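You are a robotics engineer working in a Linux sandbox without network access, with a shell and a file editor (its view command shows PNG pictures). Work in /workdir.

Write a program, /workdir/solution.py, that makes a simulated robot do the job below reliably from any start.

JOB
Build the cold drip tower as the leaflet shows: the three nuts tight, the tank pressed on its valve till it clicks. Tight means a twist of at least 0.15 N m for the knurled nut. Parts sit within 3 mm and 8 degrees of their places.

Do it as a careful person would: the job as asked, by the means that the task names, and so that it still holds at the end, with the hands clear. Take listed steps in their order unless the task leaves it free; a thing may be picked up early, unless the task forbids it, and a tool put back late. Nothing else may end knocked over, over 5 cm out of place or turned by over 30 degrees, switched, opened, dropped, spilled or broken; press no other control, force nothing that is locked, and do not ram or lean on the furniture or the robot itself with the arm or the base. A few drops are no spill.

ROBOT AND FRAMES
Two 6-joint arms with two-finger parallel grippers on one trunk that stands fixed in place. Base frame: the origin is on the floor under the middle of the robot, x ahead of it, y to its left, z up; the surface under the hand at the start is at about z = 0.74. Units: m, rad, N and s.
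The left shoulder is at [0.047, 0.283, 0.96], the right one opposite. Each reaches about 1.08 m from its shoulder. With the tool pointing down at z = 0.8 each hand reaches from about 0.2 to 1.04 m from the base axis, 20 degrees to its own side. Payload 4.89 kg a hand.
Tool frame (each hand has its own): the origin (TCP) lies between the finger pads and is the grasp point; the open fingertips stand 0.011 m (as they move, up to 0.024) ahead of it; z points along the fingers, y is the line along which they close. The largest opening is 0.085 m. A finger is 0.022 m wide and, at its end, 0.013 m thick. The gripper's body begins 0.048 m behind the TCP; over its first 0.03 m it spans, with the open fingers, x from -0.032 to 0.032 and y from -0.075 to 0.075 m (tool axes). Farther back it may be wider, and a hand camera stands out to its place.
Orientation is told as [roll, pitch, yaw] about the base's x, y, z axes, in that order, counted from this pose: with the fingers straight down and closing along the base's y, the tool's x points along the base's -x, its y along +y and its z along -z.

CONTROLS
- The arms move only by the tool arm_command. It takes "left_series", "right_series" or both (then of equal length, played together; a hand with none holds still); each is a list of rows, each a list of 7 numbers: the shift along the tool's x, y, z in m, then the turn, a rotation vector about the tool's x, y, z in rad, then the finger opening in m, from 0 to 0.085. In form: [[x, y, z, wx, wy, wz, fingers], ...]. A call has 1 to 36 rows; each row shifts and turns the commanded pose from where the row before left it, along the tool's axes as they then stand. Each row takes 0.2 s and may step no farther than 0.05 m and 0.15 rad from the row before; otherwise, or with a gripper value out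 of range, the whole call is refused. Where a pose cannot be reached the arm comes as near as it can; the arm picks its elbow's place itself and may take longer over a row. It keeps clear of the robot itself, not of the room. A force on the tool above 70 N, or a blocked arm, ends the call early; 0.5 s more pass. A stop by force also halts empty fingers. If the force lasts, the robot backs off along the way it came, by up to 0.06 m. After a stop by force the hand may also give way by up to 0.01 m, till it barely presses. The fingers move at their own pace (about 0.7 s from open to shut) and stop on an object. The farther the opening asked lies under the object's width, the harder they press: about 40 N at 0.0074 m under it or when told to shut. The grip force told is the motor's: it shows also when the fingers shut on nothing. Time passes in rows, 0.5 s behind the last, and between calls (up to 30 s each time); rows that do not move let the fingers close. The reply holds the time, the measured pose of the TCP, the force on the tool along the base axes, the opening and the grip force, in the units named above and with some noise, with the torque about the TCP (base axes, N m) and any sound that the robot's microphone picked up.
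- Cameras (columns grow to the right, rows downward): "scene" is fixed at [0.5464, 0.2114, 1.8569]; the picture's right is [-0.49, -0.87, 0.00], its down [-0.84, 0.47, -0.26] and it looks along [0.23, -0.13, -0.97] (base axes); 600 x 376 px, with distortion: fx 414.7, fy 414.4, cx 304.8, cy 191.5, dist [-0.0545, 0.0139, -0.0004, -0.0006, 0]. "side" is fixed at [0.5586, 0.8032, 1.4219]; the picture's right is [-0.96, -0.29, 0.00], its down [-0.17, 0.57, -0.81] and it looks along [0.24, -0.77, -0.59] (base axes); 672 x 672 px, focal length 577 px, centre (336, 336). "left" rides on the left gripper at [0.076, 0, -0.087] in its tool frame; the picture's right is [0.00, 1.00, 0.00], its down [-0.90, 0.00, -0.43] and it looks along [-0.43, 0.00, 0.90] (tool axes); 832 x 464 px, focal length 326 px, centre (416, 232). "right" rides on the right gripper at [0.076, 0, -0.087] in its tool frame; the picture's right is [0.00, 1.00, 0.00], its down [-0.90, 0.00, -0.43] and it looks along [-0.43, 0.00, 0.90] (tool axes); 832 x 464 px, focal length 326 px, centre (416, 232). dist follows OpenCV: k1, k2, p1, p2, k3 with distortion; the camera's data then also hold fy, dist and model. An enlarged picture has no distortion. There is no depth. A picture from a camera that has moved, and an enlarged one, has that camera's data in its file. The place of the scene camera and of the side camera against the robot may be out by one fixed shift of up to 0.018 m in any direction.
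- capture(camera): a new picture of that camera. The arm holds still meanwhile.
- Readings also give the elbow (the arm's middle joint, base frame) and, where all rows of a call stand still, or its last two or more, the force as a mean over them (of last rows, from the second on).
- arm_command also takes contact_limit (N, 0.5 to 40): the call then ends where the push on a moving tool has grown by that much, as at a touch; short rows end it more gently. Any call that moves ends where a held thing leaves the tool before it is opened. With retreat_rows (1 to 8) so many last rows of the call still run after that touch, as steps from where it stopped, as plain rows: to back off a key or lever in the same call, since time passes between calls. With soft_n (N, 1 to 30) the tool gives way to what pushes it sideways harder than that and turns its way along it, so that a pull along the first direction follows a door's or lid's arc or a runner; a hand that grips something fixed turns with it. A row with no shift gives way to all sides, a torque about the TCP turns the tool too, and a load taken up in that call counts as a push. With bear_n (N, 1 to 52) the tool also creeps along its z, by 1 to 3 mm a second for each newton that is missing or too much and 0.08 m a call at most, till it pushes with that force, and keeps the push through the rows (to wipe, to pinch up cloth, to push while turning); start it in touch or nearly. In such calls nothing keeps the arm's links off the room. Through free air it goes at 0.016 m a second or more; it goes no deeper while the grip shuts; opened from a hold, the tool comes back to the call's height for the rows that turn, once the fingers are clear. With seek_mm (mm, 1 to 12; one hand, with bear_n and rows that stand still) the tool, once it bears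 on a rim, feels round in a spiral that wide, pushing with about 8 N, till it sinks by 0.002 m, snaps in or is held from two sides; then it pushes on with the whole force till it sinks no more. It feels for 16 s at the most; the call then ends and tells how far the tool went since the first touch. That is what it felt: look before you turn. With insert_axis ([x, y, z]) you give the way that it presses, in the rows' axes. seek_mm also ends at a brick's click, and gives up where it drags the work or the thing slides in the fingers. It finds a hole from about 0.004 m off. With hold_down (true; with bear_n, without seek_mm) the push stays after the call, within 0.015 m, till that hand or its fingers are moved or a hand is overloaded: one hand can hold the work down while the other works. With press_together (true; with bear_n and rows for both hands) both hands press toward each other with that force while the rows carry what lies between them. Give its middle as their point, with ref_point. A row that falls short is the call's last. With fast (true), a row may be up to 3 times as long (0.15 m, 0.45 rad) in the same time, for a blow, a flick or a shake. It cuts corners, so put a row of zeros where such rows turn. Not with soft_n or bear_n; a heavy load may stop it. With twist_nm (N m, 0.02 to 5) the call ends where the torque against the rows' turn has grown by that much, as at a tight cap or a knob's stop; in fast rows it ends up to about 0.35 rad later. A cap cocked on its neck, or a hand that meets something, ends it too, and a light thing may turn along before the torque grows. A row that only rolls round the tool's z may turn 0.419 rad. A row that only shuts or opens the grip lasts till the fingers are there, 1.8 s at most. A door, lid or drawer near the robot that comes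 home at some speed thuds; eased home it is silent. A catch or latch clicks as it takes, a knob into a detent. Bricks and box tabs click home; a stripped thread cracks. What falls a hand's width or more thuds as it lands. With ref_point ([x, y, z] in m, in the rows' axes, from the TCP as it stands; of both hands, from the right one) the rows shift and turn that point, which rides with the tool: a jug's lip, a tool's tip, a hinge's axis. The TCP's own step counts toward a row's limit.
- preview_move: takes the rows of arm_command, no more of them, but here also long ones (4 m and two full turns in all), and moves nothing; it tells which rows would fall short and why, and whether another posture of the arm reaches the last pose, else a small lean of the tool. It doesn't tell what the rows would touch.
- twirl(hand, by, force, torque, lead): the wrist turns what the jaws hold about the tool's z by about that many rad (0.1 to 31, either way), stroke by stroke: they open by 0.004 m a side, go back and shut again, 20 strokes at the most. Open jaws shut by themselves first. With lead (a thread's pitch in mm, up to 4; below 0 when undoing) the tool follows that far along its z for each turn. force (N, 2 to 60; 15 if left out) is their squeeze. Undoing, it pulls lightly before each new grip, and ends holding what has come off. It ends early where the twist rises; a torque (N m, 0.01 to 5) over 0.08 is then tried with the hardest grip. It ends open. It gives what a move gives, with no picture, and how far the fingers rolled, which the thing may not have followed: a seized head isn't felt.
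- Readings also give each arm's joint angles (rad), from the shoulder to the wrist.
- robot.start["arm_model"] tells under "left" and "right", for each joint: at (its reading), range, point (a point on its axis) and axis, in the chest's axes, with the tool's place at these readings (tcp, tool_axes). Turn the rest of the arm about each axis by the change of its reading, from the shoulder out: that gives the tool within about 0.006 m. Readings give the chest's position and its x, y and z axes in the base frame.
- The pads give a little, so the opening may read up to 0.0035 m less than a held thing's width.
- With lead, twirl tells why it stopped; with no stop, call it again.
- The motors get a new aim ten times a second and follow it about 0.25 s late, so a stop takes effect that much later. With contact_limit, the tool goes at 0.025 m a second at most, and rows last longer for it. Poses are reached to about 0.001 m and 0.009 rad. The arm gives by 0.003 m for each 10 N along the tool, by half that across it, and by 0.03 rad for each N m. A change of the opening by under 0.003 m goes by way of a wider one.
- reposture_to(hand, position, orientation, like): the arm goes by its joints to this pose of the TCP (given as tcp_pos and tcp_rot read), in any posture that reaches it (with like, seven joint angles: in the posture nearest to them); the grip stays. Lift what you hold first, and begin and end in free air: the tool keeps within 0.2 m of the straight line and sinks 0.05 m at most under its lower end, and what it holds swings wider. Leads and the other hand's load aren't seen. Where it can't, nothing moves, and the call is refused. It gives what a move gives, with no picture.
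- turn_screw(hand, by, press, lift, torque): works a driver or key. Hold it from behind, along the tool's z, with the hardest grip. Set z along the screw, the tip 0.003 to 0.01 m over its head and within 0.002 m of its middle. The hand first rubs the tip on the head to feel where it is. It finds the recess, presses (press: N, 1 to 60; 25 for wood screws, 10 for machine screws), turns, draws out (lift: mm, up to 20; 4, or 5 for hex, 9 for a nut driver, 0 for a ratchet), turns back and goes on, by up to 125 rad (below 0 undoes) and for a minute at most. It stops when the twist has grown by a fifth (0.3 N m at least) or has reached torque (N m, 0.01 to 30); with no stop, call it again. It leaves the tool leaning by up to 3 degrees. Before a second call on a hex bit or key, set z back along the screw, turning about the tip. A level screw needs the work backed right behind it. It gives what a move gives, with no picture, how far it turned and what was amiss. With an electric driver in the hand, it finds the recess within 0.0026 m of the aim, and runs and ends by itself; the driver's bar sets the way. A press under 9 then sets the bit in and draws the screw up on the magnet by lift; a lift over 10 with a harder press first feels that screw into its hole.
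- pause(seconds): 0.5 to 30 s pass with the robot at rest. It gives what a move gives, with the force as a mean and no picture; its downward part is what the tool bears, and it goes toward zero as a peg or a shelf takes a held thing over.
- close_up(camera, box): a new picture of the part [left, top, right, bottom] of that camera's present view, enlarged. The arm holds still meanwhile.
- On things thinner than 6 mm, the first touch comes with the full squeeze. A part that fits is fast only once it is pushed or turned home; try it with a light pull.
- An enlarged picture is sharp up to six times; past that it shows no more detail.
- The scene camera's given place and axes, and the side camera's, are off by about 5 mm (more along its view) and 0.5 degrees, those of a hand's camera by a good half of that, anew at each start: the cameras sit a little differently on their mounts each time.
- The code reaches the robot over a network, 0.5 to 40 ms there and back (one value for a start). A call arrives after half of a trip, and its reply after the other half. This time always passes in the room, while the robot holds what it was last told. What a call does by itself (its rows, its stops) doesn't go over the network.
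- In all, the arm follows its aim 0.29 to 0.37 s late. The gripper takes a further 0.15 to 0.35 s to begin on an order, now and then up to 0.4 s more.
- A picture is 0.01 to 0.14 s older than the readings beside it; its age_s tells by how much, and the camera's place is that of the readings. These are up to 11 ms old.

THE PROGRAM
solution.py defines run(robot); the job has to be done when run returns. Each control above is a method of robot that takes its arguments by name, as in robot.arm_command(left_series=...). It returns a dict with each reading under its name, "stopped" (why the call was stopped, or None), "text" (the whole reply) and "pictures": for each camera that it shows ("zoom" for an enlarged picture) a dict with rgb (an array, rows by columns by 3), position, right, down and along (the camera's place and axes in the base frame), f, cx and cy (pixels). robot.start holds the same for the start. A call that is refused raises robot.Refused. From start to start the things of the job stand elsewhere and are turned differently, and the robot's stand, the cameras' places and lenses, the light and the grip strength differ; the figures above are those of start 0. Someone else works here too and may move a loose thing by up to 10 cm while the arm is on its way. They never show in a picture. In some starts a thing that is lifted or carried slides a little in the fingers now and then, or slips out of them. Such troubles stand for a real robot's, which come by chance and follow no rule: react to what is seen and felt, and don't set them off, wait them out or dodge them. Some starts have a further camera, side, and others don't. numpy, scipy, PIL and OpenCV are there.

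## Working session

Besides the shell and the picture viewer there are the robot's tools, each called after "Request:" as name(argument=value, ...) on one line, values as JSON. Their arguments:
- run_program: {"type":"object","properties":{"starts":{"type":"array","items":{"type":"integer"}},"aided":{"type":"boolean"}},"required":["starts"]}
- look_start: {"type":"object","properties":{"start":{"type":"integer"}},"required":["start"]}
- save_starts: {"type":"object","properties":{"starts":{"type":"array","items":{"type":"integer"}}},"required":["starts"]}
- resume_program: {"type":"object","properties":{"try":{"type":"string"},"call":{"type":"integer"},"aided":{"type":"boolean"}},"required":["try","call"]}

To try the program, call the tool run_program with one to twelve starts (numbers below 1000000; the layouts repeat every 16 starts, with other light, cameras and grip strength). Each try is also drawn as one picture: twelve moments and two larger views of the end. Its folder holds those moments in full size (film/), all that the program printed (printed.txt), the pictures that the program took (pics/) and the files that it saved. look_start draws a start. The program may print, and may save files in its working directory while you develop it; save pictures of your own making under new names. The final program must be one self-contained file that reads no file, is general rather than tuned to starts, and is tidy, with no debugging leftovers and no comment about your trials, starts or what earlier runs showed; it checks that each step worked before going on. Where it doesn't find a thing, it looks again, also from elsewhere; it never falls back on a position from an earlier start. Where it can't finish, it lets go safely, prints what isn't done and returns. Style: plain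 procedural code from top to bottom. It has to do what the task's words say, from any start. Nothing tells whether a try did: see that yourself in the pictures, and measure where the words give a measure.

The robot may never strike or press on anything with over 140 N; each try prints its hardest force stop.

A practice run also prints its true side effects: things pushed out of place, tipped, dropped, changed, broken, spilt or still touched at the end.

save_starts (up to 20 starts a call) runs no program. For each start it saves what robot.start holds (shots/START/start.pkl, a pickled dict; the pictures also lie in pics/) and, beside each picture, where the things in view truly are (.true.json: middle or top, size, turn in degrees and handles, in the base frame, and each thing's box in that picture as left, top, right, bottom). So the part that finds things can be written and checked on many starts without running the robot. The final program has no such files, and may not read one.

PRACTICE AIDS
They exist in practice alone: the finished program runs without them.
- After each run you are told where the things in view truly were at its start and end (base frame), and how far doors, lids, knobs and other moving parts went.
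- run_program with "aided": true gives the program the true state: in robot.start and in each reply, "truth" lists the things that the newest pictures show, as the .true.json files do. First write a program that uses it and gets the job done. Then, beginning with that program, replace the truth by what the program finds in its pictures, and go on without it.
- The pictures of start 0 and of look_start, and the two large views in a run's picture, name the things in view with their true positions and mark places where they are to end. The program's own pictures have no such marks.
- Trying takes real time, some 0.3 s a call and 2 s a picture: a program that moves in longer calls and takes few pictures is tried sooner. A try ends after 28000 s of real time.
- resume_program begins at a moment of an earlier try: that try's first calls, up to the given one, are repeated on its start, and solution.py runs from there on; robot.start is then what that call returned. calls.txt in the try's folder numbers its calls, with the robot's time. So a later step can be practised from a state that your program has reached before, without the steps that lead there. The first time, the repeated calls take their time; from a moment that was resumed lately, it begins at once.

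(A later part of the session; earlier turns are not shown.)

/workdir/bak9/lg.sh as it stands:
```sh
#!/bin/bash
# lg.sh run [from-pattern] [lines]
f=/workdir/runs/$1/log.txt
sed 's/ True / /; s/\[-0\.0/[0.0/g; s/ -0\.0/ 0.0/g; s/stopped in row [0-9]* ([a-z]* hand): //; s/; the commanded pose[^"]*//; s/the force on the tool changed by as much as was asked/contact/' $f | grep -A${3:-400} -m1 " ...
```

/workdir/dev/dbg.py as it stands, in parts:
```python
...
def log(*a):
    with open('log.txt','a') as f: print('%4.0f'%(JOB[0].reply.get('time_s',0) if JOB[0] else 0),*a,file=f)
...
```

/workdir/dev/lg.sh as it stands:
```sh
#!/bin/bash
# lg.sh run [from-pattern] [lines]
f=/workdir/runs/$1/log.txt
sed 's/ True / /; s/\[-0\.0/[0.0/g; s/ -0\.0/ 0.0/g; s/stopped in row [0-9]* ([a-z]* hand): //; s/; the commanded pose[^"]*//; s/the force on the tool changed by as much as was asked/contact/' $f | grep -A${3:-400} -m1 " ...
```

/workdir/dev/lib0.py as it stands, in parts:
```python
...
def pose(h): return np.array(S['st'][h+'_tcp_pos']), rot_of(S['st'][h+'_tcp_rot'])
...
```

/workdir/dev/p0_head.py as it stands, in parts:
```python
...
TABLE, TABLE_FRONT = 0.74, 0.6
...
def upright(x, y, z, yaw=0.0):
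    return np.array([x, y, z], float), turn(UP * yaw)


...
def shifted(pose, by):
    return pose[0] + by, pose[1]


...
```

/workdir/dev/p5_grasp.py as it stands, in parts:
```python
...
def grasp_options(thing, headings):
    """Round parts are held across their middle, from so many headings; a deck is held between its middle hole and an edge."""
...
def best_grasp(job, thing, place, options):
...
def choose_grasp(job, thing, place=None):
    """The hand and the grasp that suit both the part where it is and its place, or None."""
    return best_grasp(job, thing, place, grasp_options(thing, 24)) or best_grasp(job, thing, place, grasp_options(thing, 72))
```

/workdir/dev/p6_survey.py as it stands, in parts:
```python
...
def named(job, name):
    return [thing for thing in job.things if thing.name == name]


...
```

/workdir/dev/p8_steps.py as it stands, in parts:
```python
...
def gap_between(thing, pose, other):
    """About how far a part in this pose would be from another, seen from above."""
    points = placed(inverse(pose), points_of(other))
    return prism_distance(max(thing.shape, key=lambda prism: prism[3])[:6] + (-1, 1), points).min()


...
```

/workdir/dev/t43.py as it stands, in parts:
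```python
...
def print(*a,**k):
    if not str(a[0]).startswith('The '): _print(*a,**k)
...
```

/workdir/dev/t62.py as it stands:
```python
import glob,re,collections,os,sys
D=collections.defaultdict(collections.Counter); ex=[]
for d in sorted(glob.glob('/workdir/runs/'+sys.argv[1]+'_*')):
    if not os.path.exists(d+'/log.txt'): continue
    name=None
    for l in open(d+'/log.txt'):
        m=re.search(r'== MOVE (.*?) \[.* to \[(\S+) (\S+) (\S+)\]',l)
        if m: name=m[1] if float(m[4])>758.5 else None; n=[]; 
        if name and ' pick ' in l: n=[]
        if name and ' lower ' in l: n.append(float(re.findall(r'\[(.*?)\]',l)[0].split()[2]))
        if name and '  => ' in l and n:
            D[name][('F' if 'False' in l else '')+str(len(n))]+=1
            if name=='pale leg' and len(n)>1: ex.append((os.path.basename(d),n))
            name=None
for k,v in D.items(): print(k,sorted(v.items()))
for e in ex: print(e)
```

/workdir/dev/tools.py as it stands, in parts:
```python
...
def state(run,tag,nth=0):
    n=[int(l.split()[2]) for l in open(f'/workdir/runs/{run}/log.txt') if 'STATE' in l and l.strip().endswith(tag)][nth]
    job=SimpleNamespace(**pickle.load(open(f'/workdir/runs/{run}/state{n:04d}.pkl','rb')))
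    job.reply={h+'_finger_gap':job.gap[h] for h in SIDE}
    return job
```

Request:
run_program(starts=[288,289,290,291,292,293,294,295,296,297,298,299])

```text
start 288: the program ran to its end; ended at 1482 s after 614 calls; force stops 0; side effects: none; picture: runs/040_start288/film.png
truly, at the start (base frame, m): tower base middle [0.834, 0.031, 0.757], turned -79.0 degrees; dark leg middle [0.91, -0.179, 0.807], turned -88.0 degrees; pale leg middle [0.848, -0.181, 0.798], turned -88.0 degrees; dark leg middle [0.914, -0.258, 0.807], turned -88.0 degrees; pale leg middle [0.852, -0.261, 0.798], turned -88.0 degrees; dark leg middle [0.917, -0.338, 0.807], turned -88.0 degrees; pale leg middle [0.855, -0.341, 0.798], turned -88.0 degrees; dark deck middle [0.875, 0.33, 0.766], turned -90.0 degrees; pale deck middle [0.725, 0.33, 0.766], turned -90.0 degrees; coffee carafe middle [0.726, -0.363, 0.783], turned -49.0 degrees; filter cup middle [1.045, -0.066, 0.773], turned -162.0 degrees; filter sieve middle [0.695, -0.001, 0.767], turned -128.0 degrees; shower plate middle [0.64, 0.092, 0.751], turned 161.0 degrees; drip valve middle [0.93, -0.461, 0.761], turned -33.0 degrees; tank lid middle [0.675, -0.27, 0.756], turned 45.0 degrees; knurled nut middle [0.827, 0.209, 0.753], turned 39.0 degrees
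truly, at the end (base frame, m): tower base middle [0.788, 0.079, 0.757], turned -91.0 degrees; dark leg middle [0.828, 0.079, 0.822], turned -94.0 degrees; pale leg middle [0.828, 0.079, 0.924], turned -8.0 degrees; dark leg middle [0.753, 0.131, 0.822], turned -94.0 degrees; pale leg middle [0.753, 0.131, 0.923], turned -99.0 degrees; dark leg middle [0.752, 0.027, 0.822], turned -95.0 degrees; pale leg middle [0.752, 0.027, 0.923], turned -99.0 degrees; dark deck middle [0.789, 0.079, 0.865], turned -90.0 degrees; pale deck middle [0.789, 0.078, 0.96], turned -90.0 degrees; coffee carafe middle [0.772, 0.079, 0.798], turned -19.0 degrees; filter cup middle [0.772, 0.078, 0.878], turned -163.0 degrees; filter sieve middle [0.772, 0.079, 0.876], turned -124.0 degrees; shower plate middle [0.772, 0.079, 0.916], turned 161.0 degrees; drip valve middle [0.772, 0.079, 0.966], turned 13.0 degrees; tank lid middle [0.772, 0.079, 1.061], turned 75.0 degrees; knurled nut middle [0.753, 0.131, 0.973], turned 40.0 degrees
The base is in place.
The carafe is in place.
The dark leg is in place.
The dark leg is in place.
The dark leg is in place.
The dark deck is in place.
The cup is in place.
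The sieve is in place.
The plate is in place.
The pale leg is in place.
The pale leg is in place.
The pale leg is in place.
The pale deck is in place.
The nut is in place.
The nut is in place.
The nut is in place.
The valve is in place.
The tank is in place.
The lid is in place.

start 289: the program ran to its end; ended at 1560 s after 679 calls; force stops 0; side effects: none; picture: runs/040_start289/film.png
truly, at the start (base frame, m): tower base middle [0.842, 0.03, 0.757], turned 147.0 degrees; dark leg middle [0.928, -0.135, 0.807], turned -90.0 degrees; pale leg middle [0.866, -0.135, 0.798], turned -90.0 degrees; dark leg middle [0.928, -0.215, 0.807], turned -90.0 degrees; pale leg middle [0.866, -0.215, 0.798], turned -90.0 degrees; dark leg middle [0.928, -0.295, 0.807], turned -90.0 degrees; pale leg middle [0.866, -0.295, 0.798], turned -90.0 degrees; dark deck middle [0.875, 0.38, 0.766], turned -90.0 degrees; pale deck middle [0.725, 0.38, 0.766], turned -90.0 degrees; coffee carafe middle [1.026, -0.245, 0.778], turned -41.0 degrees; filter cup middle [0.669, -0.299, 0.778], turned 75.0 degrees; filter sieve middle [0.61, -0.095, 0.767], turned 139.0 degrees; shower plate middle [0.803, 0.19, 0.751], turned 149.0 degrees; drip valve middle [0.984, 0.01, 0.761], turned -30.0 degrees; tank lid middle [0.779, -0.304, 0.756], turned 7.0 degrees; knurled nut middle [0.971, 0.287, 0.75], turned 44.0 degrees
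truly, at the end (base frame, m): tower base middle [0.812, 0.128, 0.757], turned -90.0 degrees; dark leg middle [0.853, 0.128, 0.822], turned -93.0 degrees; pale leg middle [0.852, 0.128, 0.924], turned -97.0 degrees; dark leg middle [0.777, 0.18, 0.822], turned -94.0 degrees; pale leg middle [0.777, 0.18, 0.923], turned -98.0 degrees; dark leg middle [0.777, 0.076, 0.822], turned -94.0 degrees; pale leg middle [0.777, 0.076, 0.924], turned -99.0 degrees; dark deck middle [0.814, 0.128, 0.865], turned -90.0 degrees; pale deck middle [0.814, 0.127, 0.96], turned -89.0 degrees; coffee carafe middle [0.797, 0.128, 0.798], turned -11.0 degrees; filter cup middle [0.796, 0.128, 0.878], turned 106.0 degrees; filter sieve middle [0.797, 0.127, 0.876], turned 157.0 degrees; shower plate middle [0.795, 0.128, 0.916], turned 150.0 degrees; drip valve middle [0.797, 0.127, 0.966], turned 16.0 degrees; tank lid middle [0.797, 0.127, 1.061], turned 37.0 degrees; knurled nut middle [0.777, 0.076, 0.973], turned -14.0 degrees
The base is in place.
The carafe is in place.
The dark leg is in place.
The dark leg is in place.
The dark leg is in place.
The dark deck is in place.
The cup is in place.
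The sieve is in place.
The plate is in place.
The pale leg is in place.
The pale leg is in place.
The pale leg is in place.
The pale deck is in place.
The nut is in place.
The nut is in place.
The nut is in place.
The valve is in place.
The tank is in place.
The lid is in place.

start 290: the program ran to its end; ended at 1702 s after 752 calls; force stops 0; side effects: none; picture: runs/040_start290/film.png
truly, at the start (base frame, m): tower base middle [0.858, 0.033, 0.757], turned -50.0 degrees; dark leg middle [0.928, -0.185, 0.807], turned -90.0 degrees; pale leg middle [0.866, -0.185, 0.798], turned -90.0 degrees; dark leg middle [0.928, -0.265, 0.807], turned -90.0 degrees; pale leg middle [0.866, -0.265, 0.798], turned -90.0 degrees; dark leg middle [0.928, -0.345, 0.807], turned -90.0 degrees; pale leg middle [0.866, -0.345, 0.798], turned -90.0 degrees; dark deck middle [0.894, 0.325, 0.766], turned -89.0 degrees; pale deck middle [0.745, 0.322, 0.766], turned -89.0 degrees; coffee carafe middle [0.785, -0.353, 0.783], turned -90.0 degrees; filter cup middle [1.099, -0.274, 0.773], turned -12.0 degrees; filter sieve middle [0.814, -0.497, 0.767], turned -57.0 degrees; shower plate middle [0.683, 0.087, 0.751], turned 160.0 degrees; drip valve middle [0.67, -0.094, 0.761], turned 133.0 degrees; tank lid middle [0.724, -0.25, 0.756], turned 37.0 degrees; knurled nut middle [0.68, -0.003, 0.748], turned 11.0 degrees
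truly, at the end (base frame, m): tower base middle [0.788, 0.068, 0.757], turned -90.0 degrees; dark leg middle [0.828, 0.068, 0.822], turned -93.0 degrees; pale leg middle [0.827, 0.068, 0.924], turned -97.0 degrees; dark leg middle [0.752, 0.12, 0.822], turned -94.0 degrees; pale leg middle [0.752, 0.12, 0.923], turned -98.0 degrees; dark leg middle [0.752, 0.016, 0.822], turned -94.0 degrees; pale leg middle [0.753, 0.016, 0.924], turned -99.0 degrees; dark deck middle [0.789, 0.068, 0.865], turned -90.0 degrees; pale deck middle [0.79, 0.067, 0.96], turned -90.0 degrees; coffee carafe middle [0.772, 0.067, 0.798], turned -56.0 degrees; filter cup middle [0.772, 0.068, 0.878], turned 8.0 degrees; filter sieve middle [0.773, 0.067, 0.876], turned -15.0 degrees; shower plate middle [0.772, 0.067, 0.916], turned 174.0 degrees; drip valve middle [0.772, 0.066, 0.966], turned 149.0 degrees; tank lid middle [0.772, 0.066, 1.061], turned 67.0 degrees; knurled nut middle [0.827, 0.068, 0.973], turned -22.0 degrees
The base is in place.
The carafe is in place.
The dark leg is in place.
The dark leg is in place.
The dark leg is in place.
The dark deck is in place.
The cup is in place.
The sieve is in place.
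The plate is in place.
The pale leg is in place.
The pale leg is in place.
The pale leg is in place.
The pale deck is in place.
The nut is in place.
The nut is in place.
The nut is in place.
The valve is in place.
The tank is in place.
The lid is in place.

start 291: the program ran to its end; ended at 2203 s after 1059 calls; force stops 0; side effects: none; picture: runs/040_start291/film.png
truly, at the start (base frame, m): tower base middle [0.842, 0.006, 0.757], turned 160.0 degrees; dark leg middle [0.928, -0.185, 0.807], turned -90.0 degrees; pale leg middle [0.866, -0.185, 0.798], turned -90.0 degrees; dark leg middle [0.928, -0.265, 0.807], turned -90.0 degrees; pale leg middle [0.866, -0.265, 0.798], turned -90.0 degrees; dark leg middle [0.928, -0.345, 0.807], turned -90.0 degrees; pale leg middle [0.866, -0.345, 0.798], turned -90.0 degrees; dark deck middle [0.875, 0.33, 0.766], turned -90.0 degrees; pale deck middle [0.725, 0.33, 0.766], turned -90.0 degrees; coffee carafe middle [0.774, -0.285, 0.783], turned 19.0 degrees; filter cup middle [1.032, -0.421, 0.773], turned 152.0 degrees; filter sieve middle [0.788, -0.505, 0.767], turned 34.0 degrees; shower plate middle [0.738, 0.207, 0.756], turned 127.0 degrees; drip valve middle [0.682, -0.006, 0.761], turned -151.0 degrees; tank lid middle [0.641, -0.429, 0.751], turned -149.0 degrees; knurled nut middle [0.798, 0.142, 0.748], turned -89.0 degrees
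truly, at the end (base frame, m): tower base middle [0.788, 0.067, 0.757], turned -90.0 degrees; dark leg middle [0.828, 0.067, 0.822], turned -93.0 degrees; pale leg middle [0.828, 0.067, 0.923], turned -97.0 degrees; dark leg middle [0.753, 0.119, 0.822], turned -94.0 degrees; pale leg middle [0.753, 0.119, 0.923], turned -98.0 degrees; dark leg middle [0.753, 0.015, 0.822], turned -94.0 degrees; pale leg middle [0.753, 0.015, 0.923], turned -98.0 degrees; dark deck middle [0.789, 0.067, 0.865], turned -90.0 degrees; pale deck middle [0.79, 0.068, 0.96], turned -89.0 degrees; coffee carafe middle [0.773, 0.066, 0.798], turned 49.0 degrees; filter cup middle [0.772, 0.067, 0.878], turned -163.0 degrees; filter sieve middle [0.771, 0.067, 0.876], turned 76.0 degrees; shower plate middle [0.771, 0.067, 0.916], turned 143.0 degrees; drip valve middle [0.773, 0.067, 0.966], turned -149.0 degrees; tank lid middle [0.772, 0.067, 1.061], turned -101.0 degrees; knurled nut middle [0.828, 0.067, 0.973], turned -174.0 degrees
The base is in place.
The carafe is in place.
The dark leg is in place.
The dark leg is in place.
The dark leg is in place.
The dark deck is in place.
The cup is in place.
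The sieve is in place.
The plate is in place.
The pale leg is in place.
The pale leg is in place.
The pale leg is in place.
The pale deck is in place.
The nut is in place.
The nut is in place.
The nut is in place.
The valve is in place.
The tank is in place.
The lid is in place.

start 292: the program ran to its end; ended at 1508 s after 661 calls; force stops 0; side effects: none; picture: runs/040_start292/film.png
truly, at the start (base frame, m): tower base middle [0.791, 0.033, 0.757], turned -102.0 degrees; dark leg middle [0.928, -0.135, 0.807], turned -90.0 degrees; pale leg middle [0.866, -0.135, 0.798], turned -90.0 degrees; dark leg middle [0.928, -0.215, 0.807], turned -90.0 degrees; pale leg middle [0.866, -0.215, 0.798], turned -90.0 degrees; dark leg middle [0.928, -0.295, 0.807], turned -90.0 degrees; pale leg middle [0.866, -0.295, 0.798], turned -90.0 degrees; dark deck middle [0.875, 0.38, 0.766], turned -90.0 degrees; pale deck middle [0.725, 0.38, 0.766], turned -90.0 degrees; coffee carafe middle [0.86, -0.406, 0.778], turned -137.0 degrees; filter cup middle [1.064, -0.23, 0.773], turned 157.0 degrees; filter sieve middle [0.676, -0.302, 0.772], turned -152.0 degrees; shower plate middle [0.929, 0.182, 0.751], turned -67.0 degrees; drip valve middle [0.656, -0.026, 0.761], turned 44.0 degrees; tank lid middle [0.758, -0.434, 0.751], turned 83.0 degrees; knurled nut middle [1.001, 0.019, 0.748], turned -5.0 degrees
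truly, at the end (base frame, m): tower base middle [0.812, 0.129, 0.757], turned -90.0 degrees; dark leg middle [0.852, 0.129, 0.822], turned -94.0 degrees; pale leg middle [0.852, 0.129, 0.923], turned -98.0 degrees; dark leg middle [0.776, 0.181, 0.822], turned -94.0 degrees; pale leg middle [0.776, 0.181, 0.923], turned -98.0 degrees; dark leg middle [0.776, 0.076, 0.822], turned -94.0 degrees; pale leg middle [0.776, 0.076, 0.923], turned -97.0 degrees; dark deck middle [0.813, 0.129, 0.865], turned -90.0 degrees; pale deck middle [0.814, 0.128, 0.96], turned -90.0 degrees; coffee carafe middle [0.796, 0.128, 0.798], turned -92.0 degrees; filter cup middle [0.796, 0.129, 0.878], turned 172.0 degrees; filter sieve middle [0.796, 0.13, 0.876], turned -122.0 degrees; shower plate middle [0.797, 0.129, 0.916], turned 8.0 degrees; drip valve middle [0.797, 0.128, 0.966], turned 61.0 degrees; tank lid middle [0.797, 0.128, 1.061], turned 129.0 degrees; knurled nut middle [0.852, 0.129, 0.973], turned -47.0 degrees
The base is in place.
The carafe is in place.
The dark leg is in place.
The dark leg is in place.
The dark leg is in place.
The dark deck is in place.
The cup is in place.
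The sieve is in place.
The plate is in place.
The pale leg is in place.
The pale leg is in place.
The pale leg is in place.
The pale deck is in place.
The nut is in place.
The nut is in place.
The nut is in place.
The valve is in place.
The tank is in place.
The lid is in place.

start 293: the program ran to its end; ended at 1531 s after 622 calls; force stops 0; side effects: none; picture: runs/040_start293/film.png
truly, at the start (base frame, m): tower base middle [0.806, 0.043, 0.757], turned 76.0 degrees; dark leg middle [0.928, -0.185, 0.807], turned -90.0 degrees; pale leg middle [0.866, -0.185, 0.798], turned -90.0 degrees; dark leg middle [0.928, -0.265, 0.807], turned -90.0 degrees; pale leg middle [0.866, -0.265, 0.798], turned -90.0 degrees; dark leg middle [0.928, -0.345, 0.807], turned -90.0 degrees; pale leg middle [0.866, -0.345, 0.798], turned -90.0 degrees; dark deck middle [0.872, 0.324, 0.766], turned -91.0 degrees; pale deck middle [0.722, 0.328, 0.766], turned -91.0 degrees; coffee carafe middle [0.801, -0.272, 0.783], turned 42.0 degrees; filter cup middle [1.046, -0.247, 0.773], turned -84.0 degrees; filter sieve middle [0.895, -0.098, 0.767], turned -61.0 degrees; shower plate middle [0.668, 0.066, 0.751], turned -137.0 degrees; drip valve middle [0.642, -0.019, 0.761], turned 23.0 degrees; tank lid middle [0.703, -0.319, 0.756], turned -16.0 degrees; knurled nut middle [0.989, 0.026, 0.748], turned -112.0 degrees
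truly, at the end (base frame, m): tower base middle [0.788, 0.068, 0.757], turned -90.0 degrees; dark leg middle [0.828, 0.068, 0.822], turned -94.0 degrees; pale leg middle [0.828, 0.068, 0.924], turned -98.0 degrees; dark leg middle [0.752, 0.12, 0.822], turned -94.0 degrees; pale leg middle [0.752, 0.119, 0.924], turned -98.0 degrees; dark leg middle [0.752, 0.016, 0.822], turned -94.0 degrees; pale leg middle [0.752, 0.016, 0.923], turned -99.0 degrees; dark deck middle [0.789, 0.068, 0.865], turned -90.0 degrees; pale deck middle [0.789, 0.068, 0.96], turned -89.0 degrees; coffee carafe middle [0.773, 0.068, 0.798], turned 72.0 degrees; filter cup middle [0.771, 0.067, 0.878], turned -69.0 degrees; filter sieve middle [0.772, 0.068, 0.876], turned -63.0 degrees; shower plate middle [0.771, 0.067, 0.917], turned -137.0 degrees; drip valve middle [0.772, 0.067, 0.966], turned 39.0 degrees; tank lid middle [0.771, 0.067, 1.061], turned 15.0 degrees; knurled nut middle [0.752, 0.119, 0.973], turned -168.0 degrees
The base is in place.
The carafe is in place.
The dark leg is in place.
The dark leg is in place.
The dark leg is in place.
The dark deck is in place.
The cup is in place.
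The sieve is in place.
The plate is in place.
The pale leg is in place.
The pale leg is in place.
The pale leg is in place.
The pale deck is in place.
The nut is in place.
The nut is in place.
The nut is in place.
The valve is in place.
The tank is in place.
The lid is in place.

start 294: the program ran to its end; ended at 1435 s after 605 calls; force stops 0; side effects: none; picture: runs/040_start294/film.png
truly, at the start (base frame, m): tower base middle [0.822, -0.028, 0.757], turned -78.0 degrees; dark leg middle [0.928, -0.185, 0.807], turned -90.0 degrees; pale leg middle [0.866, -0.185, 0.798], turned -90.0 degrees; dark leg middle [0.928, -0.265, 0.807], turned -90.0 degrees; pale leg middle [0.866, -0.265, 0.798], turned -90.0 degrees; dark leg middle [0.928, -0.345, 0.807], turned -90.0 degrees; pale leg middle [0.866, -0.345, 0.798], turned -90.0 degrees; dark deck middle [0.861, 0.341, 0.766], turned -90.0 degrees; pale deck middle [0.711, 0.342, 0.766], turned -90.0 degrees; coffee carafe middle [0.761, -0.3, 0.783], turned -64.0 degrees; filter cup middle [0.683, -0.078, 0.773], turned 162.0 degrees; filter sieve middle [0.815, -0.175, 0.772], turned -22.0 degrees; shower plate middle [0.662, 0.12, 0.751], turned 179.0 degrees; drip valve middle [0.734, -0.218, 0.766], turned -66.0 degrees; tank lid middle [0.718, -0.446, 0.751], turned 4.0 degrees; knurled nut middle [0.985, 0.362, 0.748], turned -12.0 degrees
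truly, at the end (base frame, m): tower base middle [0.801, 0.092, 0.757], turned -90.0 degrees; dark leg middle [0.841, 0.092, 0.822], turned -93.0 degrees; pale leg middle [0.841, 0.092, 0.924], turned -7.0 degrees; dark leg middle [0.765, 0.143, 0.822], turned -94.0 degrees; pale leg middle [0.765, 0.143, 0.924], turned -99.0 degrees; dark leg middle [0.766, 0.039, 0.822], turned -94.0 degrees; pale leg middle [0.766, 0.039, 0.923], turned -98.0 degrees; dark deck middle [0.802, 0.092, 0.865], turned -90.0 degrees; pale deck middle [0.803, 0.092, 0.96], turned -89.0 degrees; coffee carafe middle [0.785, 0.092, 0.798], turned -34.0 degrees; filter cup middle [0.785, 0.092, 0.878], turned 177.0 degrees; filter sieve middle [0.786, 0.092, 0.876], turned -7.0 degrees; shower plate middle [0.784, 0.092, 0.916], turned -150.0 degrees; drip valve middle [0.786, 0.092, 0.966], turned -33.0 degrees; tank lid middle [0.785, 0.092, 1.061], turned 49.0 degrees; knurled nut middle [0.841, 0.092, 0.973], turned -61.0 degrees
The base is in place.
The carafe is in place.
The dark leg is in place.
The dark leg is in place.
The dark leg is in place.
The dark deck is in place.
The cup is in place.
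The sieve is in place.
The plate is in place.
The pale leg is in place.
The pale leg is in place.
The pale leg is in place.
The pale deck is in place.
The nut is in place.
The nut is in place.
The nut is in place.
The valve is in place.
The tank is in place.
The lid is in place.

start 295: the program ran to its end; ended at 1504 s after 648 calls; force stops 0; side effects: none; picture: runs/040_start295/film.png
truly, at the start (base frame, m): tower base middle [0.79, 0.099, 0.757], turned -110.0 degrees; dark leg middle [0.928, -0.085, 0.807], turned -90.0 degrees; pale leg middle [0.866, -0.085, 0.798], turned -90.0 degrees; dark leg middle [0.928, -0.165, 0.807], turned -90.0 degrees; pale leg middle [0.866, -0.165, 0.798], turned -90.0 degrees; dark leg middle [0.928, -0.245, 0.807], turned -90.0 degrees; pale leg middle [0.866, -0.245, 0.798], turned -90.0 degrees; dark deck middle [0.88, 0.437, 0.766], turned -88.0 degrees; pale deck middle [0.731, 0.433, 0.766], turned -88.0 degrees; coffee carafe middle [0.69, -0.155, 0.783], turned -69.0 degrees; filter cup middle [0.964, 0.026, 0.773], turned -50.0 degrees; filter sieve middle [0.792, -0.188, 0.772], turned 3.0 degrees; shower plate middle [0.786, 0.245, 0.751], turned 161.0 degrees; drip valve middle [0.672, -0.266, 0.766], turned -5.0 degrees; tank lid middle [0.892, -0.394, 0.751], turned -111.0 degrees; knurled nut middle [0.966, 0.239, 0.748], turned 171.0 degrees
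truly, at the end (base frame, m): tower base middle [0.812, 0.128, 0.757], turned -90.0 degrees; dark leg middle [0.852, 0.128, 0.822], turned -93.0 degrees; pale leg middle [0.852, 0.128, 0.924], turned -97.0 degrees; dark leg middle [0.777, 0.18, 0.822], turned -94.0 degrees; pale leg middle [0.777, 0.179, 0.924], turned -99.0 degrees; dark leg middle [0.777, 0.076, 0.822], turned -94.0 degrees; pale leg middle [0.777, 0.076, 0.924], turned -99.0 degrees; dark deck middle [0.813, 0.128, 0.865], turned -90.0 degrees; pale deck middle [0.813, 0.128, 0.96], turned -89.0 degrees; coffee carafe middle [0.797, 0.128, 0.798], turned -54.0 degrees; filter cup middle [0.796, 0.127, 0.878], turned -40.0 degrees; filter sieve middle [0.797, 0.127, 0.876], turned 20.0 degrees; shower plate middle [0.796, 0.127, 0.917], turned -169.0 degrees; drip valve middle [0.796, 0.127, 0.966], turned 28.0 degrees; tank lid middle [0.795, 0.128, 1.061], turned -65.0 degrees; knurled nut middle [0.852, 0.128, 0.973], turned 151.0 degrees
The base is in place.
The carafe is in place.
The dark leg is in place.
The dark leg is in place.
The dark leg is in place.
The dark deck is in place.
The cup is in place.
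The sieve is in place.
The plate is in place.
The pale leg is in place.
The pale leg is in place.
The pale leg is in place.
The pale deck is in place.
The nut is in place.
The nut is in place.
The nut is in place.
The valve is in place.
The tank is in place.
The lid is in place.

start 296: the program ran to its end; ended at 938 s after 471 calls; force stops 0; side effects: none; picture: runs/040_start296/film.png
truly, at the start (base frame, m): tower base middle [0.811, 0.115, 0.757], turned -90.0 degrees; dark leg middle [0.928, -0.085, 0.807], turned -90.0 degrees; pale leg middle [0.866, -0.085, 0.798], turned -90.0 degrees; dark leg middle [0.928, -0.165, 0.807], turned -90.0 degrees; pale leg middle [0.866, -0.165, 0.798], turned -90.0 degrees; dark leg middle [0.928, -0.245, 0.807], turned -90.0 degrees; pale leg middle [0.866, -0.245, 0.798], turned -90.0 degrees; dark deck middle [0.875, 0.43, 0.766], turned -90.0 degrees; pale deck middle [0.725, 0.43, 0.766], turned -90.0 degrees; coffee carafe middle [0.953, -0.363, 0.778], turned -92.0 degrees; filter cup middle [0.752, -0.068, 0.778], turned 1.0 degrees; filter sieve middle [0.737, 0.002, 0.767], turned 152.0 degrees; shower plate middle [0.676, 0.207, 0.751], turned 60.0 degrees; drip valve middle [0.799, -0.002, 0.761], turned -147.0 degrees; tank lid middle [0.813, -0.331, 0.751], turned -79.0 degrees; knurled nut middle [0.928, 0.203, 0.748], turned 20.0 degrees
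truly, at the end (base frame, m): tower base middle [0.788, 0.14, 0.757], turned -90.0 degrees; dark leg middle [0.828, 0.14, 0.822], turned -94.0 degrees; pale leg middle [0.828, 0.14, 0.923], turned -97.0 degrees; dark leg middle [0.752, 0.192, 0.822], turned -91.0 degrees; pale leg middle [0.752, 0.192, 0.924], turned -92.0 degrees; dark leg middle [0.753, 0.088, 0.822], turned -91.0 degrees; pale leg middle [0.753, 0.088, 0.924], turned -91.0 degrees; dark deck middle [0.789, 0.14, 0.865], turned -90.0 degrees; pale deck middle [0.79, 0.139, 0.96], turned -89.0 degrees; coffee carafe middle [0.772, 0.141, 0.798], turned -62.0 degrees; filter cup middle [0.772, 0.14, 0.878], turned 16.0 degrees; filter sieve middle [0.773, 0.14, 0.876], turned 121.0 degrees; shower plate middle [0.772, 0.14, 0.916], turned 46.0 degrees; drip valve middle [0.799, -0.002, 0.761], turned -147.0 degrees; tank lid middle [0.813, -0.331, 0.751], turned -79.0 degrees; knurled nut middle [0.883, 0.128, 0.748], turned 21.0 degrees
The base is in place.
The carafe is in place.
The dark leg is in place.
The dark leg is in place.
The dark leg is in place.
The dark deck is in place.
The cup is in place.
The sieve is in place.
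The plate is in place.
The pale leg is in place.
The pale leg is in place.
The pale leg is in place.
The pale deck is in place.
The nut is in place.
Stopped: the nut does not go into its place. Not in place: tank, lid, valve, nut, nut

start 297: the program ran to its end; ended at 1528 s after 646 calls; force stops 0; side effects: none; picture: runs/040_start297/film.png
truly, at the start (base frame, m): tower base middle [0.811, 0.015, 0.757], turned -90.0 degrees; dark leg middle [0.928, -0.185, 0.807], turned -90.0 degrees; pale leg middle [0.866, -0.185, 0.798], turned -90.0 degrees; dark leg middle [0.928, -0.265, 0.807], turned -90.0 degrees; pale leg middle [0.866, -0.265, 0.798], turned -90.0 degrees; dark leg middle [0.928, -0.345, 0.807], turned -90.0 degrees; pale leg middle [0.866, -0.345, 0.798], turned -90.0 degrees; dark deck middle [0.859, 0.343, 0.766], turned -90.0 degrees; pale deck middle [0.709, 0.343, 0.766], turned -90.0 degrees; coffee carafe middle [1.071, -0.241, 0.778], turned 30.0 degrees; filter cup middle [0.959, 0.001, 0.773], turned -106.0 degrees; filter sieve middle [0.862, -0.108, 0.767], turned 126.0 degrees; shower plate middle [0.823, 0.134, 0.751], turned -96.0 degrees; drip valve middle [1.001, -0.441, 0.761], turned -141.0 degrees; tank lid middle [0.674, -0.041, 0.751], turned -129.0 degrees; knurled nut middle [0.723, 0.139, 0.748], turned -15.0 degrees
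truly, at the end (base frame, m): tower base middle [0.763, -0.016, 0.757], turned -90.0 degrees; dark leg middle [0.803, -0.016, 0.822], turned -94.0 degrees; pale leg middle [0.803, -0.016, 0.923], turned -98.0 degrees; dark leg middle [0.728, 0.036, 0.822], turned -94.0 degrees; pale leg middle [0.728, 0.035, 0.924], turned -98.0 degrees; dark leg middle [0.728, -0.068, 0.822], turned -94.0 degrees; pale leg middle [0.728, -0.068, 0.923], turned -98.0 degrees; dark deck middle [0.765, -0.016, 0.865], turned -90.0 degrees; pale deck middle [0.764, -0.016, 0.96], turned -89.0 degrees; coffee carafe middle [0.747, -0.016, 0.798], turned 15.0 degrees; filter cup middle [0.748, -0.016, 0.878], turned -90.0 degrees; filter sieve middle [0.747, -0.016, 0.876], turned 41.0 degrees; shower plate middle [0.749, -0.016, 0.917], turned -65.0 degrees; drip valve middle [0.746, -0.016, 0.966], turned -95.0 degrees; tank lid middle [0.746, -0.015, 1.061], turned -129.0 degrees; knurled nut middle [0.728, -0.068, 0.973], turned -48.0 degrees
The base is in place.
The carafe is in place.
The dark leg is in place.
The dark leg is in place.
The dark leg is in place.
The dark deck is in place.
The cup is in place.
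The sieve is in place.
The plate is in place.
The pale leg is in place.
The pale leg is in place.
The pale leg is in place.
The pale deck is in place.
The nut is in place.
The nut is in place.
The nut is in place.
The valve is in place.
The tank is in place.
The lid is in place.

start 298: the program ran to its end; ended at 1618 s after 689 calls; force stops 0; side effects: none; picture: runs/040_start298/film.png
truly, at the start (base frame, m): tower base middle [0.975, -0.002, 0.757], turned 13.0 degrees; dark leg middle [0.907, -0.178, 0.807], turned -90.0 degrees; pale leg middle [0.845, -0.177, 0.798], turned -90.0 degrees; dark leg middle [0.907, -0.258, 0.807], turned -90.0 degrees; pale leg middle [0.845, -0.257, 0.798], turned -90.0 degrees; dark leg middle [0.906, -0.338, 0.807], turned -90.0 degrees; pale leg middle [0.844, -0.337, 0.798], turned -90.0 degrees; dark deck middle [0.875, 0.33, 0.766], turned -90.0 degrees; pale deck middle [0.688, 0.108, 0.751], turned -92.0 degrees; coffee carafe middle [0.771, -0.49, 0.778], turned -16.0 degrees; filter cup middle [1.04, -0.3, 0.773], turned 50.0 degrees; filter sieve middle [0.752, -0.196, 0.772], turned 64.0 degrees; shower plate middle [0.661, -0.019, 0.751], turned -39.0 degrees; drip valve middle [0.892, -0.443, 0.761], turned -104.0 degrees; tank lid middle [0.668, -0.341, 0.756], turned -90.0 degrees; knurled nut middle [0.942, 0.13, 0.748], turned 133.0 degrees
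truly, at the end (base frame, m): tower base middle [0.775, -0.04, 0.757], turned -90.0 degrees; dark leg middle [0.815, -0.04, 0.822], turned -93.0 degrees; pale leg middle [0.815, -0.04, 0.924], turned -8.0 degrees; dark leg middle [0.74, 0.012, 0.822], turned -94.0 degrees; pale leg middle [0.739, 0.012, 0.923], turned -98.0 degrees; dark leg middle [0.74, -0.092, 0.822], turned -94.0 degrees; pale leg middle [0.74, -0.092, 0.924], turned -99.0 degrees; dark deck middle [0.777, -0.04, 0.865], turned -90.0 degrees; pale deck middle [0.777, -0.041, 0.96], turned -89.0 degrees; coffee carafe middle [0.759, -0.04, 0.798], turned 14.0 degrees; filter cup middle [0.759, -0.04, 0.878], turned 65.0 degrees; filter sieve middle [0.758, -0.04, 0.876], turned 36.0 degrees; shower plate middle [0.759, -0.04, 0.917], turned -39.0 degrees; drip valve middle [0.76, -0.041, 0.966], turned -73.0 degrees; tank lid middle [0.76, -0.041, 1.061], turned -72.0 degrees; knurled nut middle [0.739, 0.012, 0.973], turned 93.0 degrees
The base is in place.
The carafe is in place.
The dark leg is in place.
The dark leg is in place.
The dark leg is in place.
The dark deck is in place.
The cup is in place.
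The sieve is in place.
The plate is in place.
The pale leg is in place.
The pale leg is in place.
The pale leg is in place.
The pale deck is in place.
The nut is in place.
The nut is in place.
The nut is in place.
The valve is in place.
The tank is in place.
The lid is in place.

start 299: the program ran to its end; ended at 1524 s after 653 calls; force stops 0; side effects: none; picture: runs/040_start299/film.png
truly, at the start (base frame, m): tower base middle [0.768, 0.075, 0.757], turned 6.0 degrees; dark leg middle [0.928, -0.085, 0.807], turned -90.0 degrees; pale leg middle [0.866, -0.085, 0.798], turned -90.0 degrees; dark leg middle [0.928, -0.165, 0.807], turned -90.0 degrees; pale leg middle [0.866, -0.165, 0.798], turned -90.0 degrees; dark leg middle [0.928, -0.245, 0.807], turned -90.0 degrees; pale leg middle [0.866, -0.245, 0.798], turned -90.0 degrees; dark deck middle [0.875, 0.43, 0.766], turned -90.0 degrees; pale deck middle [0.725, 0.43, 0.766], turned -90.0 degrees; coffee carafe middle [0.785, -0.253, 0.783], turned -90.0 degrees; filter cup middle [0.695, -0.246, 0.778], turned -171.0 degrees; filter sieve middle [0.797, -0.09, 0.772], turned 26.0 degrees; shower plate middle [0.757, 0.236, 0.751], turned 178.0 degrees; drip valve middle [0.904, -0.304, 0.761], turned -50.0 degrees; tank lid middle [0.707, -0.351, 0.751], turned -23.0 degrees; knurled nut middle [0.728, 0.308, 0.753], turned 47.0 degrees
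truly, at the end (base frame, m): tower base middle [0.801, 0.092, 0.757], turned -90.0 degrees; dark leg middle [0.841, 0.092, 0.822], turned -94.0 degrees; pale leg middle [0.841, 0.092, 0.923], turned -98.0 degrees; dark leg middle [0.765, 0.144, 0.822], turned -94.0 degrees; pale leg middle [0.765, 0.144, 0.923], turned -99.0 degrees; dark leg middle [0.765, 0.04, 0.822], turned -94.0 degrees; pale leg middle [0.765, 0.04, 0.923], turned -98.0 degrees; dark deck middle [0.802, 0.092, 0.865], turned -90.0 degrees; pale deck middle [0.802, 0.093, 0.96], turned -89.0 degrees; coffee carafe middle [0.785, 0.092, 0.798], turned -60.0 degrees; filter cup middle [0.785, 0.092, 0.878], turned -136.0 degrees; filter sieve middle [0.786, 0.092, 0.876], turned 38.0 degrees; shower plate middle [0.785, 0.092, 0.916], turned -153.0 degrees; drip valve middle [0.785, 0.093, 0.966], turned -17.0 degrees; tank lid middle [0.785, 0.093, 1.061], turned 7.0 degrees; knurled nut middle [0.765, 0.04, 0.973], turned -5.0 degrees
The base is in place.
The carafe is in place.
The dark leg is in place.
The dark leg is in place.
The dark leg is in place.
The dark deck is in place.
The cup is in place.
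The sieve is in place.
The plate is in place.
The pale leg is in place.
The pale leg is in place.
The pale leg is in place.
The pale deck is in place.
The nut is in place.
The nut is in place.
The nut is in place.
The valve is in place.
The tank is in place.
The lid is in place.
```

```bash
cd /workdir/dev; python3 t40.py 040 | cut -c1-330; python3 t62.py 040; ./lg.sh 040_start296 "SURVEY" 2 260;  ./lg.sh 040_start296 "MOVE nut" 60 | grep -v STATE | cut -c1-170; cat rs0.py rs1.py
```

```text
040 290 OK  base(847,23) LIFT  t0 F -> hover
040 291 OK  nut(798,144) LIFT  t0 F -> (806,144,751) l93; base(847,22) +4s  t0 F44 -> !; pale deck(708,332) LIFT  t45 F -> hover; pale deck(708,332) LIFT  t45 F -> ?; pale deck(697,342) LIFT  t45 F -> hover; pale deck(697,342) LIFT  t45 F -> hover; pale deck(697,342) LIFT  t45 F -> hover; pale deck(697,342) LIFT  t56 F -> hover
040 295 OK  pale deck(713,432) LIFT  t45 F -> hover
040 296 BAD 
040 298 OK  base(978,-18) +12s  t40 F26 -> !
040 299 OK  sieve(796,-90) LIFT  t16 F -> hover
12 {'nut': (1, 48), 'base': (3, 15), 'carafe': (0, 12), 'dark leg': (0, 36), 'dark deck': (0, 12), 'cup': (0, 12), 'sieve': (1, 13), 'plate': (0, 14), 'pale leg': (0, 38), 'pale deck': (7, 33), 'valve': (0, 11), 'tank': (0, 11), 'lid': (0, 12)}
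carafe [('1', 12)]
dark leg [('1', 35)]
dark deck [('1', 12)]
cup [('1', 12)]
sieve [('1', 12)]
plate [('1', 12)]
pale leg [('1', 35), ('4', 1)]
pale deck [('1', 12)]
nut [('1', 32), ('2', 2)]
valve [('1', 11)]
tank [('1', 11)]
lid [('1', 11)]
('040_start290', [12.0, 11.6, 12.1, -0.8])
  27 SURVEY b90 d90 p98 d93 d91 d90 p94 p95 p93 c84 c82 t86 l90 v85 n86 n85 n87 p89 s86 b93 d91 p98 d93 d93 d93 p96 p96 p96 c86 c84 t88 l92 v87 n86 n87 n87 p92 s90 cpu 42 [-1.9 -0.6 7.1 -0.7 1.5 0.7] [0.2 -2.5 -0.8 -1.8 3.9 -4.6]
  27 SITE [772.0 140.0 740.0] y-90.0 l0.0 [] cpu 48
  27   STATE 17 base
 647 == MOVE nut [868.9 224.3 737.7] y-0.2 l0.0 to [827.8 139.7 971.8] y89.3 l0.0
 659   hover n83 n93 d [-2.9 -1.8 0.0] l2.3 
 671   pick left tilt 28 w24  gap 0.0223 17.8
 683   meas39 H92 p80 p95 moved [-2.7 0.8 2.0] seat moved [0.3 0.0 -0.2] off [-4.1 1.0 24.1] y0.0 l1.5 
 687   meas40 H89 p83 p94 moved [-0.2 0.3 -0.2] seat moved [-0.1 0.0 0.1] off [-0.1 -0.1 7.1] y0.0 l0.1 
 695   lower [-0.6 -0.9 -1.1] from [-0.1 -0.2 7.4] F [-0.2, 0.0, 0.6] stop
 698   meas41 n72 p85 p100 moved [-0.3 -0.5 -1.1] seat moved [0.8 -0.2 0.0] off [-1.1 -0.3 -1.1] y0.0 l1.2 
 698   => nut [827.8 139.2 970.6] y104.4 l1.2 seat [-1.1 -0.3 -1.1]
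 698 == TIGHTEN
 770     TW l [828.1 139.8 999.3] F [-0.5, 0.4, -0.6] T [0.0, 0.01, 0.01] gap 0.0347 0.0 ['fingers rolled: 18.326', 'strokes: 7']
 832     TW l [828.2 140.7 997.7] F [0.6, -0.7, 0.4] T [0.01, 0.03, 0.01] gap 0.0347 0.0 ['fingers rolled: 15.708', 'strokes: 6']
 867     TW l [829.1 140.4 997.2] F [1.1, 0.2, 0.1] T [0.03, 0.04, 0.03] gap 0.0347 0.1 ['fingers rolled: 4.206', 'strokes: 4', 'stopped: the twist at the wrist rose to t
 874   meas42 n77 p85 moved [-0.5 0.4 -0.5] seat moved [-0.5 0.0 -0.1] off [-1.2 0.5 -0.4] y0.0 l1.0 
 874   => tight
 874 == MOVE nut [928.6 203.4 737.8] y-0.2 l0.0 to [751.0 190.1 971.7] y89.8 l0.0
 926   look_again nut n0 n2 t85 l92 v90 n87 n88 n78 n70 n84 [882.9 126.8 739.3] y-0.0 l1.7
 926   hover False  d [-45.7 -76.5 1.5] l1.7 
 926   => False nut [882.9 126.8 739.3] y-0.0 l1.7 seat [131.9 -63.3 -232.3]
 938 END cpu 102
def build(job):
    R='/workdir/runs/022_start27/'
    V=pickle.load(open(R+'survey.pkl','rb')); r=pickle.load(open(R+'rec038.pkl','rb'))
    job.mount,job.white,job.table_room,job.tray_room=V['mount'],V['white'],V['table_room'],V['tray_room']
    for t,(n,p) in zip(job.things,V['things']): t.pose=p
    steps=leaflet_steps(job)
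    for t,(n,p,h) in zip(job.things,r['things']): t.pose=p
    job.site=upright(0.736,0.056,0.74,-np.pi/2); job.things[0].built=True
    JOB[0]=job
    k=[t.name for t,_ in steps].index('nut')
    for t,_ in steps[:k]: t.built=True
    job.gap={h:min(job.reply[h+'_finger_gap'],OPEN) for h in SIDE}
    log('ok',measure(job,steps[k-1][0],steps[k-1][1],['left','right']))
    for thing,place in steps[k:]:
        if not move(job,thing,place): log('FAILED'); break
        thing.built=True


def build(job):
    d=pickle.load(open(STATEFILE,'rb'))
    for k,v in d.items(): setattr(job,k,v)
    JOB[0]=job
    for t in job.things: t.shape=SHAPES[t.name]
    for thing,place in leaflet_steps(job):
        if thing.built: continue
        if thing.name==UNTIL: break
        if not move(job,thing,place): log('FAILED'); break
        if thing.name=='nut': tighten(job,thing,named(job,'pale deck')[0])
        if thing.name=='tank': press_home(job,thing,place)
        thing.built=True
```

View /workdir/runs/040_start296/film.png

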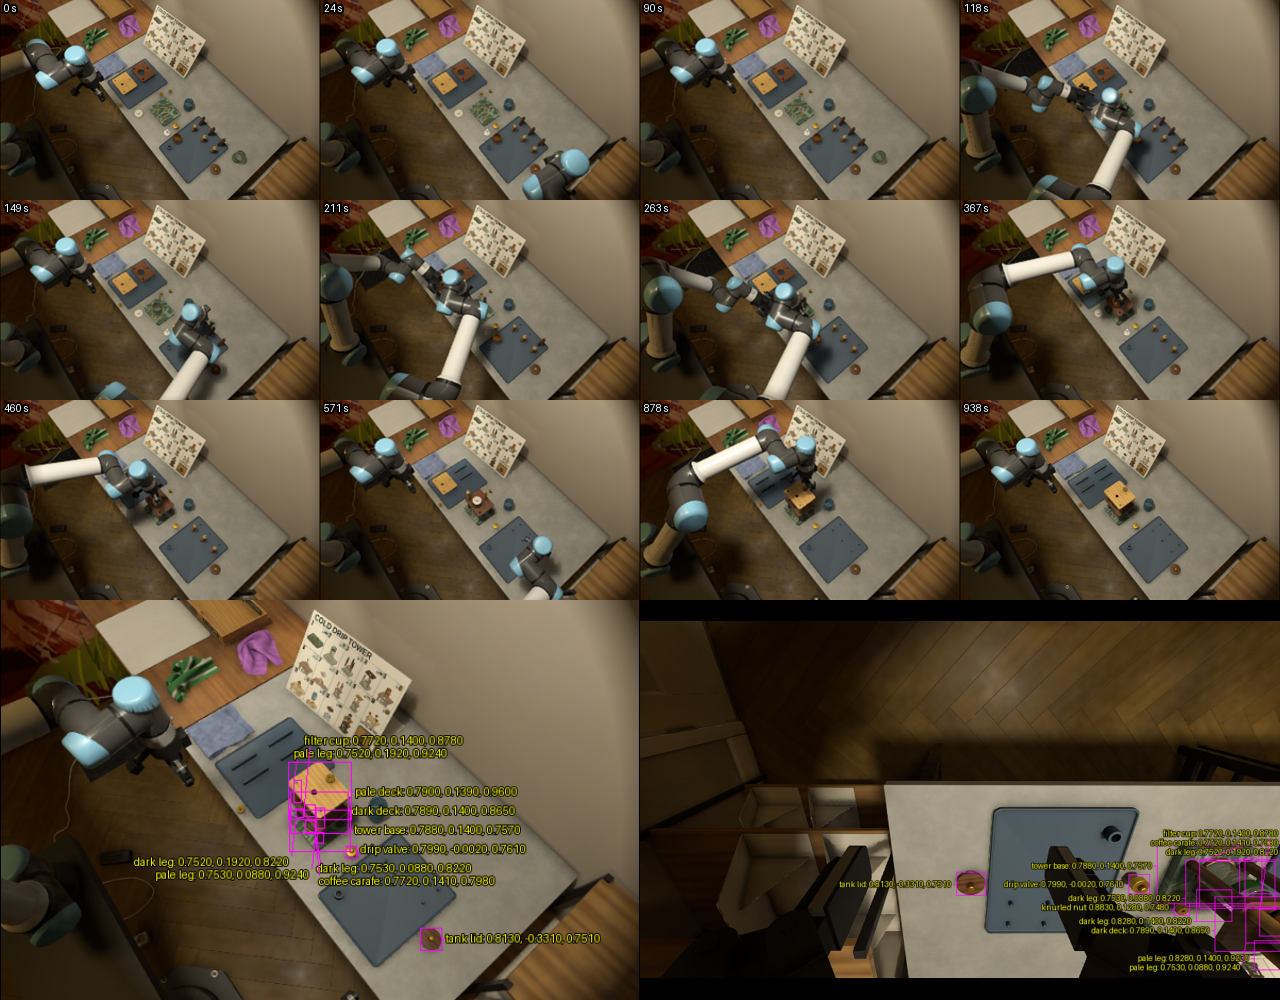

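```bash
cd /workdir/dev; cat > t64.py <<'E'
from tools import *
import time
G=choose_grasp.__globals__
job=state('040_start296','nut',1)
name=sys.argv[1]; thing=[t for t in named(job,name) if not t.built][0]
job.things=[t for t in job.things if t.built or t is thing]
job.rims[:]=False
base=job.things[0]
if len(sys.argv)>2:
    d=np.array([float(sys.argv[2]),float(sys.argv[3]),base.pose[0][2]])-base.pose[0]
    for t in job.things: t.pose=shifted(t.pose,d)
print(base.pose[0])
ys=np.arange(0.16,-0.161,-0.02)
for dx in np.arange(0.25,-0.1,-0.02):
    row=''
    for dy in ys:
        thing.pose=upright(base.pose[0][0]+dx,base.pose[0][1]+dy,TABLE); thing.barred=[]
        if gap_between(thing,thing.pose,base)<0.001 or (abs(dy)<0.075 and -0.052<dx<0.083): row+=' #'; continue
        c=best_grasp(job,thing,None,grasp_options(thing,24))
        row+=' .' if c else ' X'
    print('%4.0f'%(dx*1000),row)
E
time python3 t64.py nut & python3 t64.py nut 0.76 0.05 > /tmp/o2; wait; cat /tmp/o2
grep -c "" /dev/null; python3 - <<'E'
import glob,re,os
n=0
for d in sorted(glob.glob('/workdir/runs/03[24567]_*')+glob.glob('/workdir/runs/040_*')):
    L=open(d+'/log.txt').read().split('\n'); n+=1
    for i,l in enumerate(L):
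        if 'hover False' in l and 'look_again' in L[i-1] and not any('left the tool' in x or 'pick False' in x for x in L[max(0,i-6):i]):
            print(os.path.basename(d),L[i-1].split()[2:4],l[:60])
print(n)
E
```

```text
[0.77148347 0.13731245 0.73880565]
 250  . . . . . X X X X X X X X . . . .
 230  . . . . . . . . . . . . . . . . .
 210  . . . . . . . . . . . . . . . . .
 190  . . . . . . . . . . . . . . . . .
 170  . . . . . . . . . . . . . . . . .
 150  . . . . . . . . . . . . . . . . .
 130  . . . . . . . . . . . . . . . . .
 110  . . . . . . . . X X X X . . . . .
  90  . . . . . # # # # X # # X . . . .
  70  . . . . # # # # # # # # # . . . .
  50  . . . . # # # # # # # # # . . . .
  30  . . . . # # # # # # # # # . . . .
  10  . . . . # # # # # # # # # . . . .
 -10  . . . . # # # # # # # # # . . . .
 -30  . . . . # # # # # # # # # . . . .
 -50  . . . . . # # # # # # # # . . . .
 -70  . . . . . . . . . . . . . . . . .
 -90  . . . . . . . . . . . . . . . . .
[0.76       0.05       0.73880565]
 250  . . . . . . . . . . . . . . . . .
 230  . . . . . . . . . . . . . . . . .
 210  . . . . . . . . . . . . . . . . .
 190  . . . . . . . . . . . . . . . . .
 170  . . . . . . . . . . . . . . . . .
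 150  . . . . . . . . . . . . . . . . .
 130  . . . . . . . . . . . . . . . . .
 110  . . . . . . . X X X X . . . . . .
  90  . . . . . # # # # X # # . . . . .
  70  . . . . # # # # # # # # # . . . .
  50  . . . . # # # # # # # # # . . . .
  30  . . . . # # # # # # # # # . . . .
  10  . . . . # # # # # # # # # . . . .
 -10  . . . . # # # # # # # # # . . . .
 -30  . . . . # # # # # # # # # . . . .
 -50  . . . . . # # # # # # # # . . . .
 -70  . . . . . . . . . . . . . . . . .
 -90  . . . . . . . . . . . . . . . . .
0
032_start209 ['cup', 'c2']  360   hover False  d [33.9 85.1 -2.3] l0.9 TRUE[-0.1 0.4 0.
032_start212 ['sieve', 's1']  399   hover False  d [97.7 19.3 -1.4] l0.5 TRUE[0.3 0.2 -0.
032_start213 ['carafe', 'c11']  138   hover False  d [7.4 -64.5 -1.1] l0.1 TRUE[-0.7 -0.5 0
032_start218 ['valve', 'v0'] 1552   hover False  d [-68.6 2.8 43.2] l179.7 
034_start226 ['nut', 'n0']  954   hover False  d [-21.6 59.2 0.9] l1.1 TRUE[0.7 -0.0 0.
034_start227 ['sieve', 's2']  439   hover False  d [87.7 -44.6 -0.1] l0.1 TRUE[-0.3 -0.3 
034_start229 ['base', 'b12']  235   hover False  d [-23.3 -78.9 -0.8] l0.1 TRUE[0.4 0.0 0
034_start230 ['carafe', 'c13']  571   hover False  d [30.3 -40.1 0.3] l0.5 TRUE[1.4 2.6 1.4
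035_start232 ['carafe', 'c2']  170   hover False  d [-67.0 -50.6 -2.3] l0.1 TRUE[-0.5 1.0 
035_start237 ['nut', 'n21'] 1492   hover False  d [1.4 -10.7 -3.7] l87.2 
036_start247 ['lid', 'l2'] 1434   hover False  d [-63.3 54.3 -0.6] l0.7 TRUE[-0.4 -0.3 
036_start251 ['base', 'b17']  105   hover False  d [-70.8 -20.5 -1.2] l0.3 TRUE[-0.2 0.6 
037_start258 ['plate', 'p1']  102   hover False  d [36.4 -35.8 -2.6] l0.1 
040_start290 ['plate', 'p4']  108   hover False  d [44.4 6.4 -2.3] l0.1 
040_start293 ['base', 'b19']  112   hover False  d [-25.9 -69.1 -0.5] l0.1 
040_start296 ['nut', 'n0']  926   hover False  d [-45.7 -76.5 1.5] l1.7 
62
real	1m2.034s
user	0m42.097s
sys	0m13.260s
```

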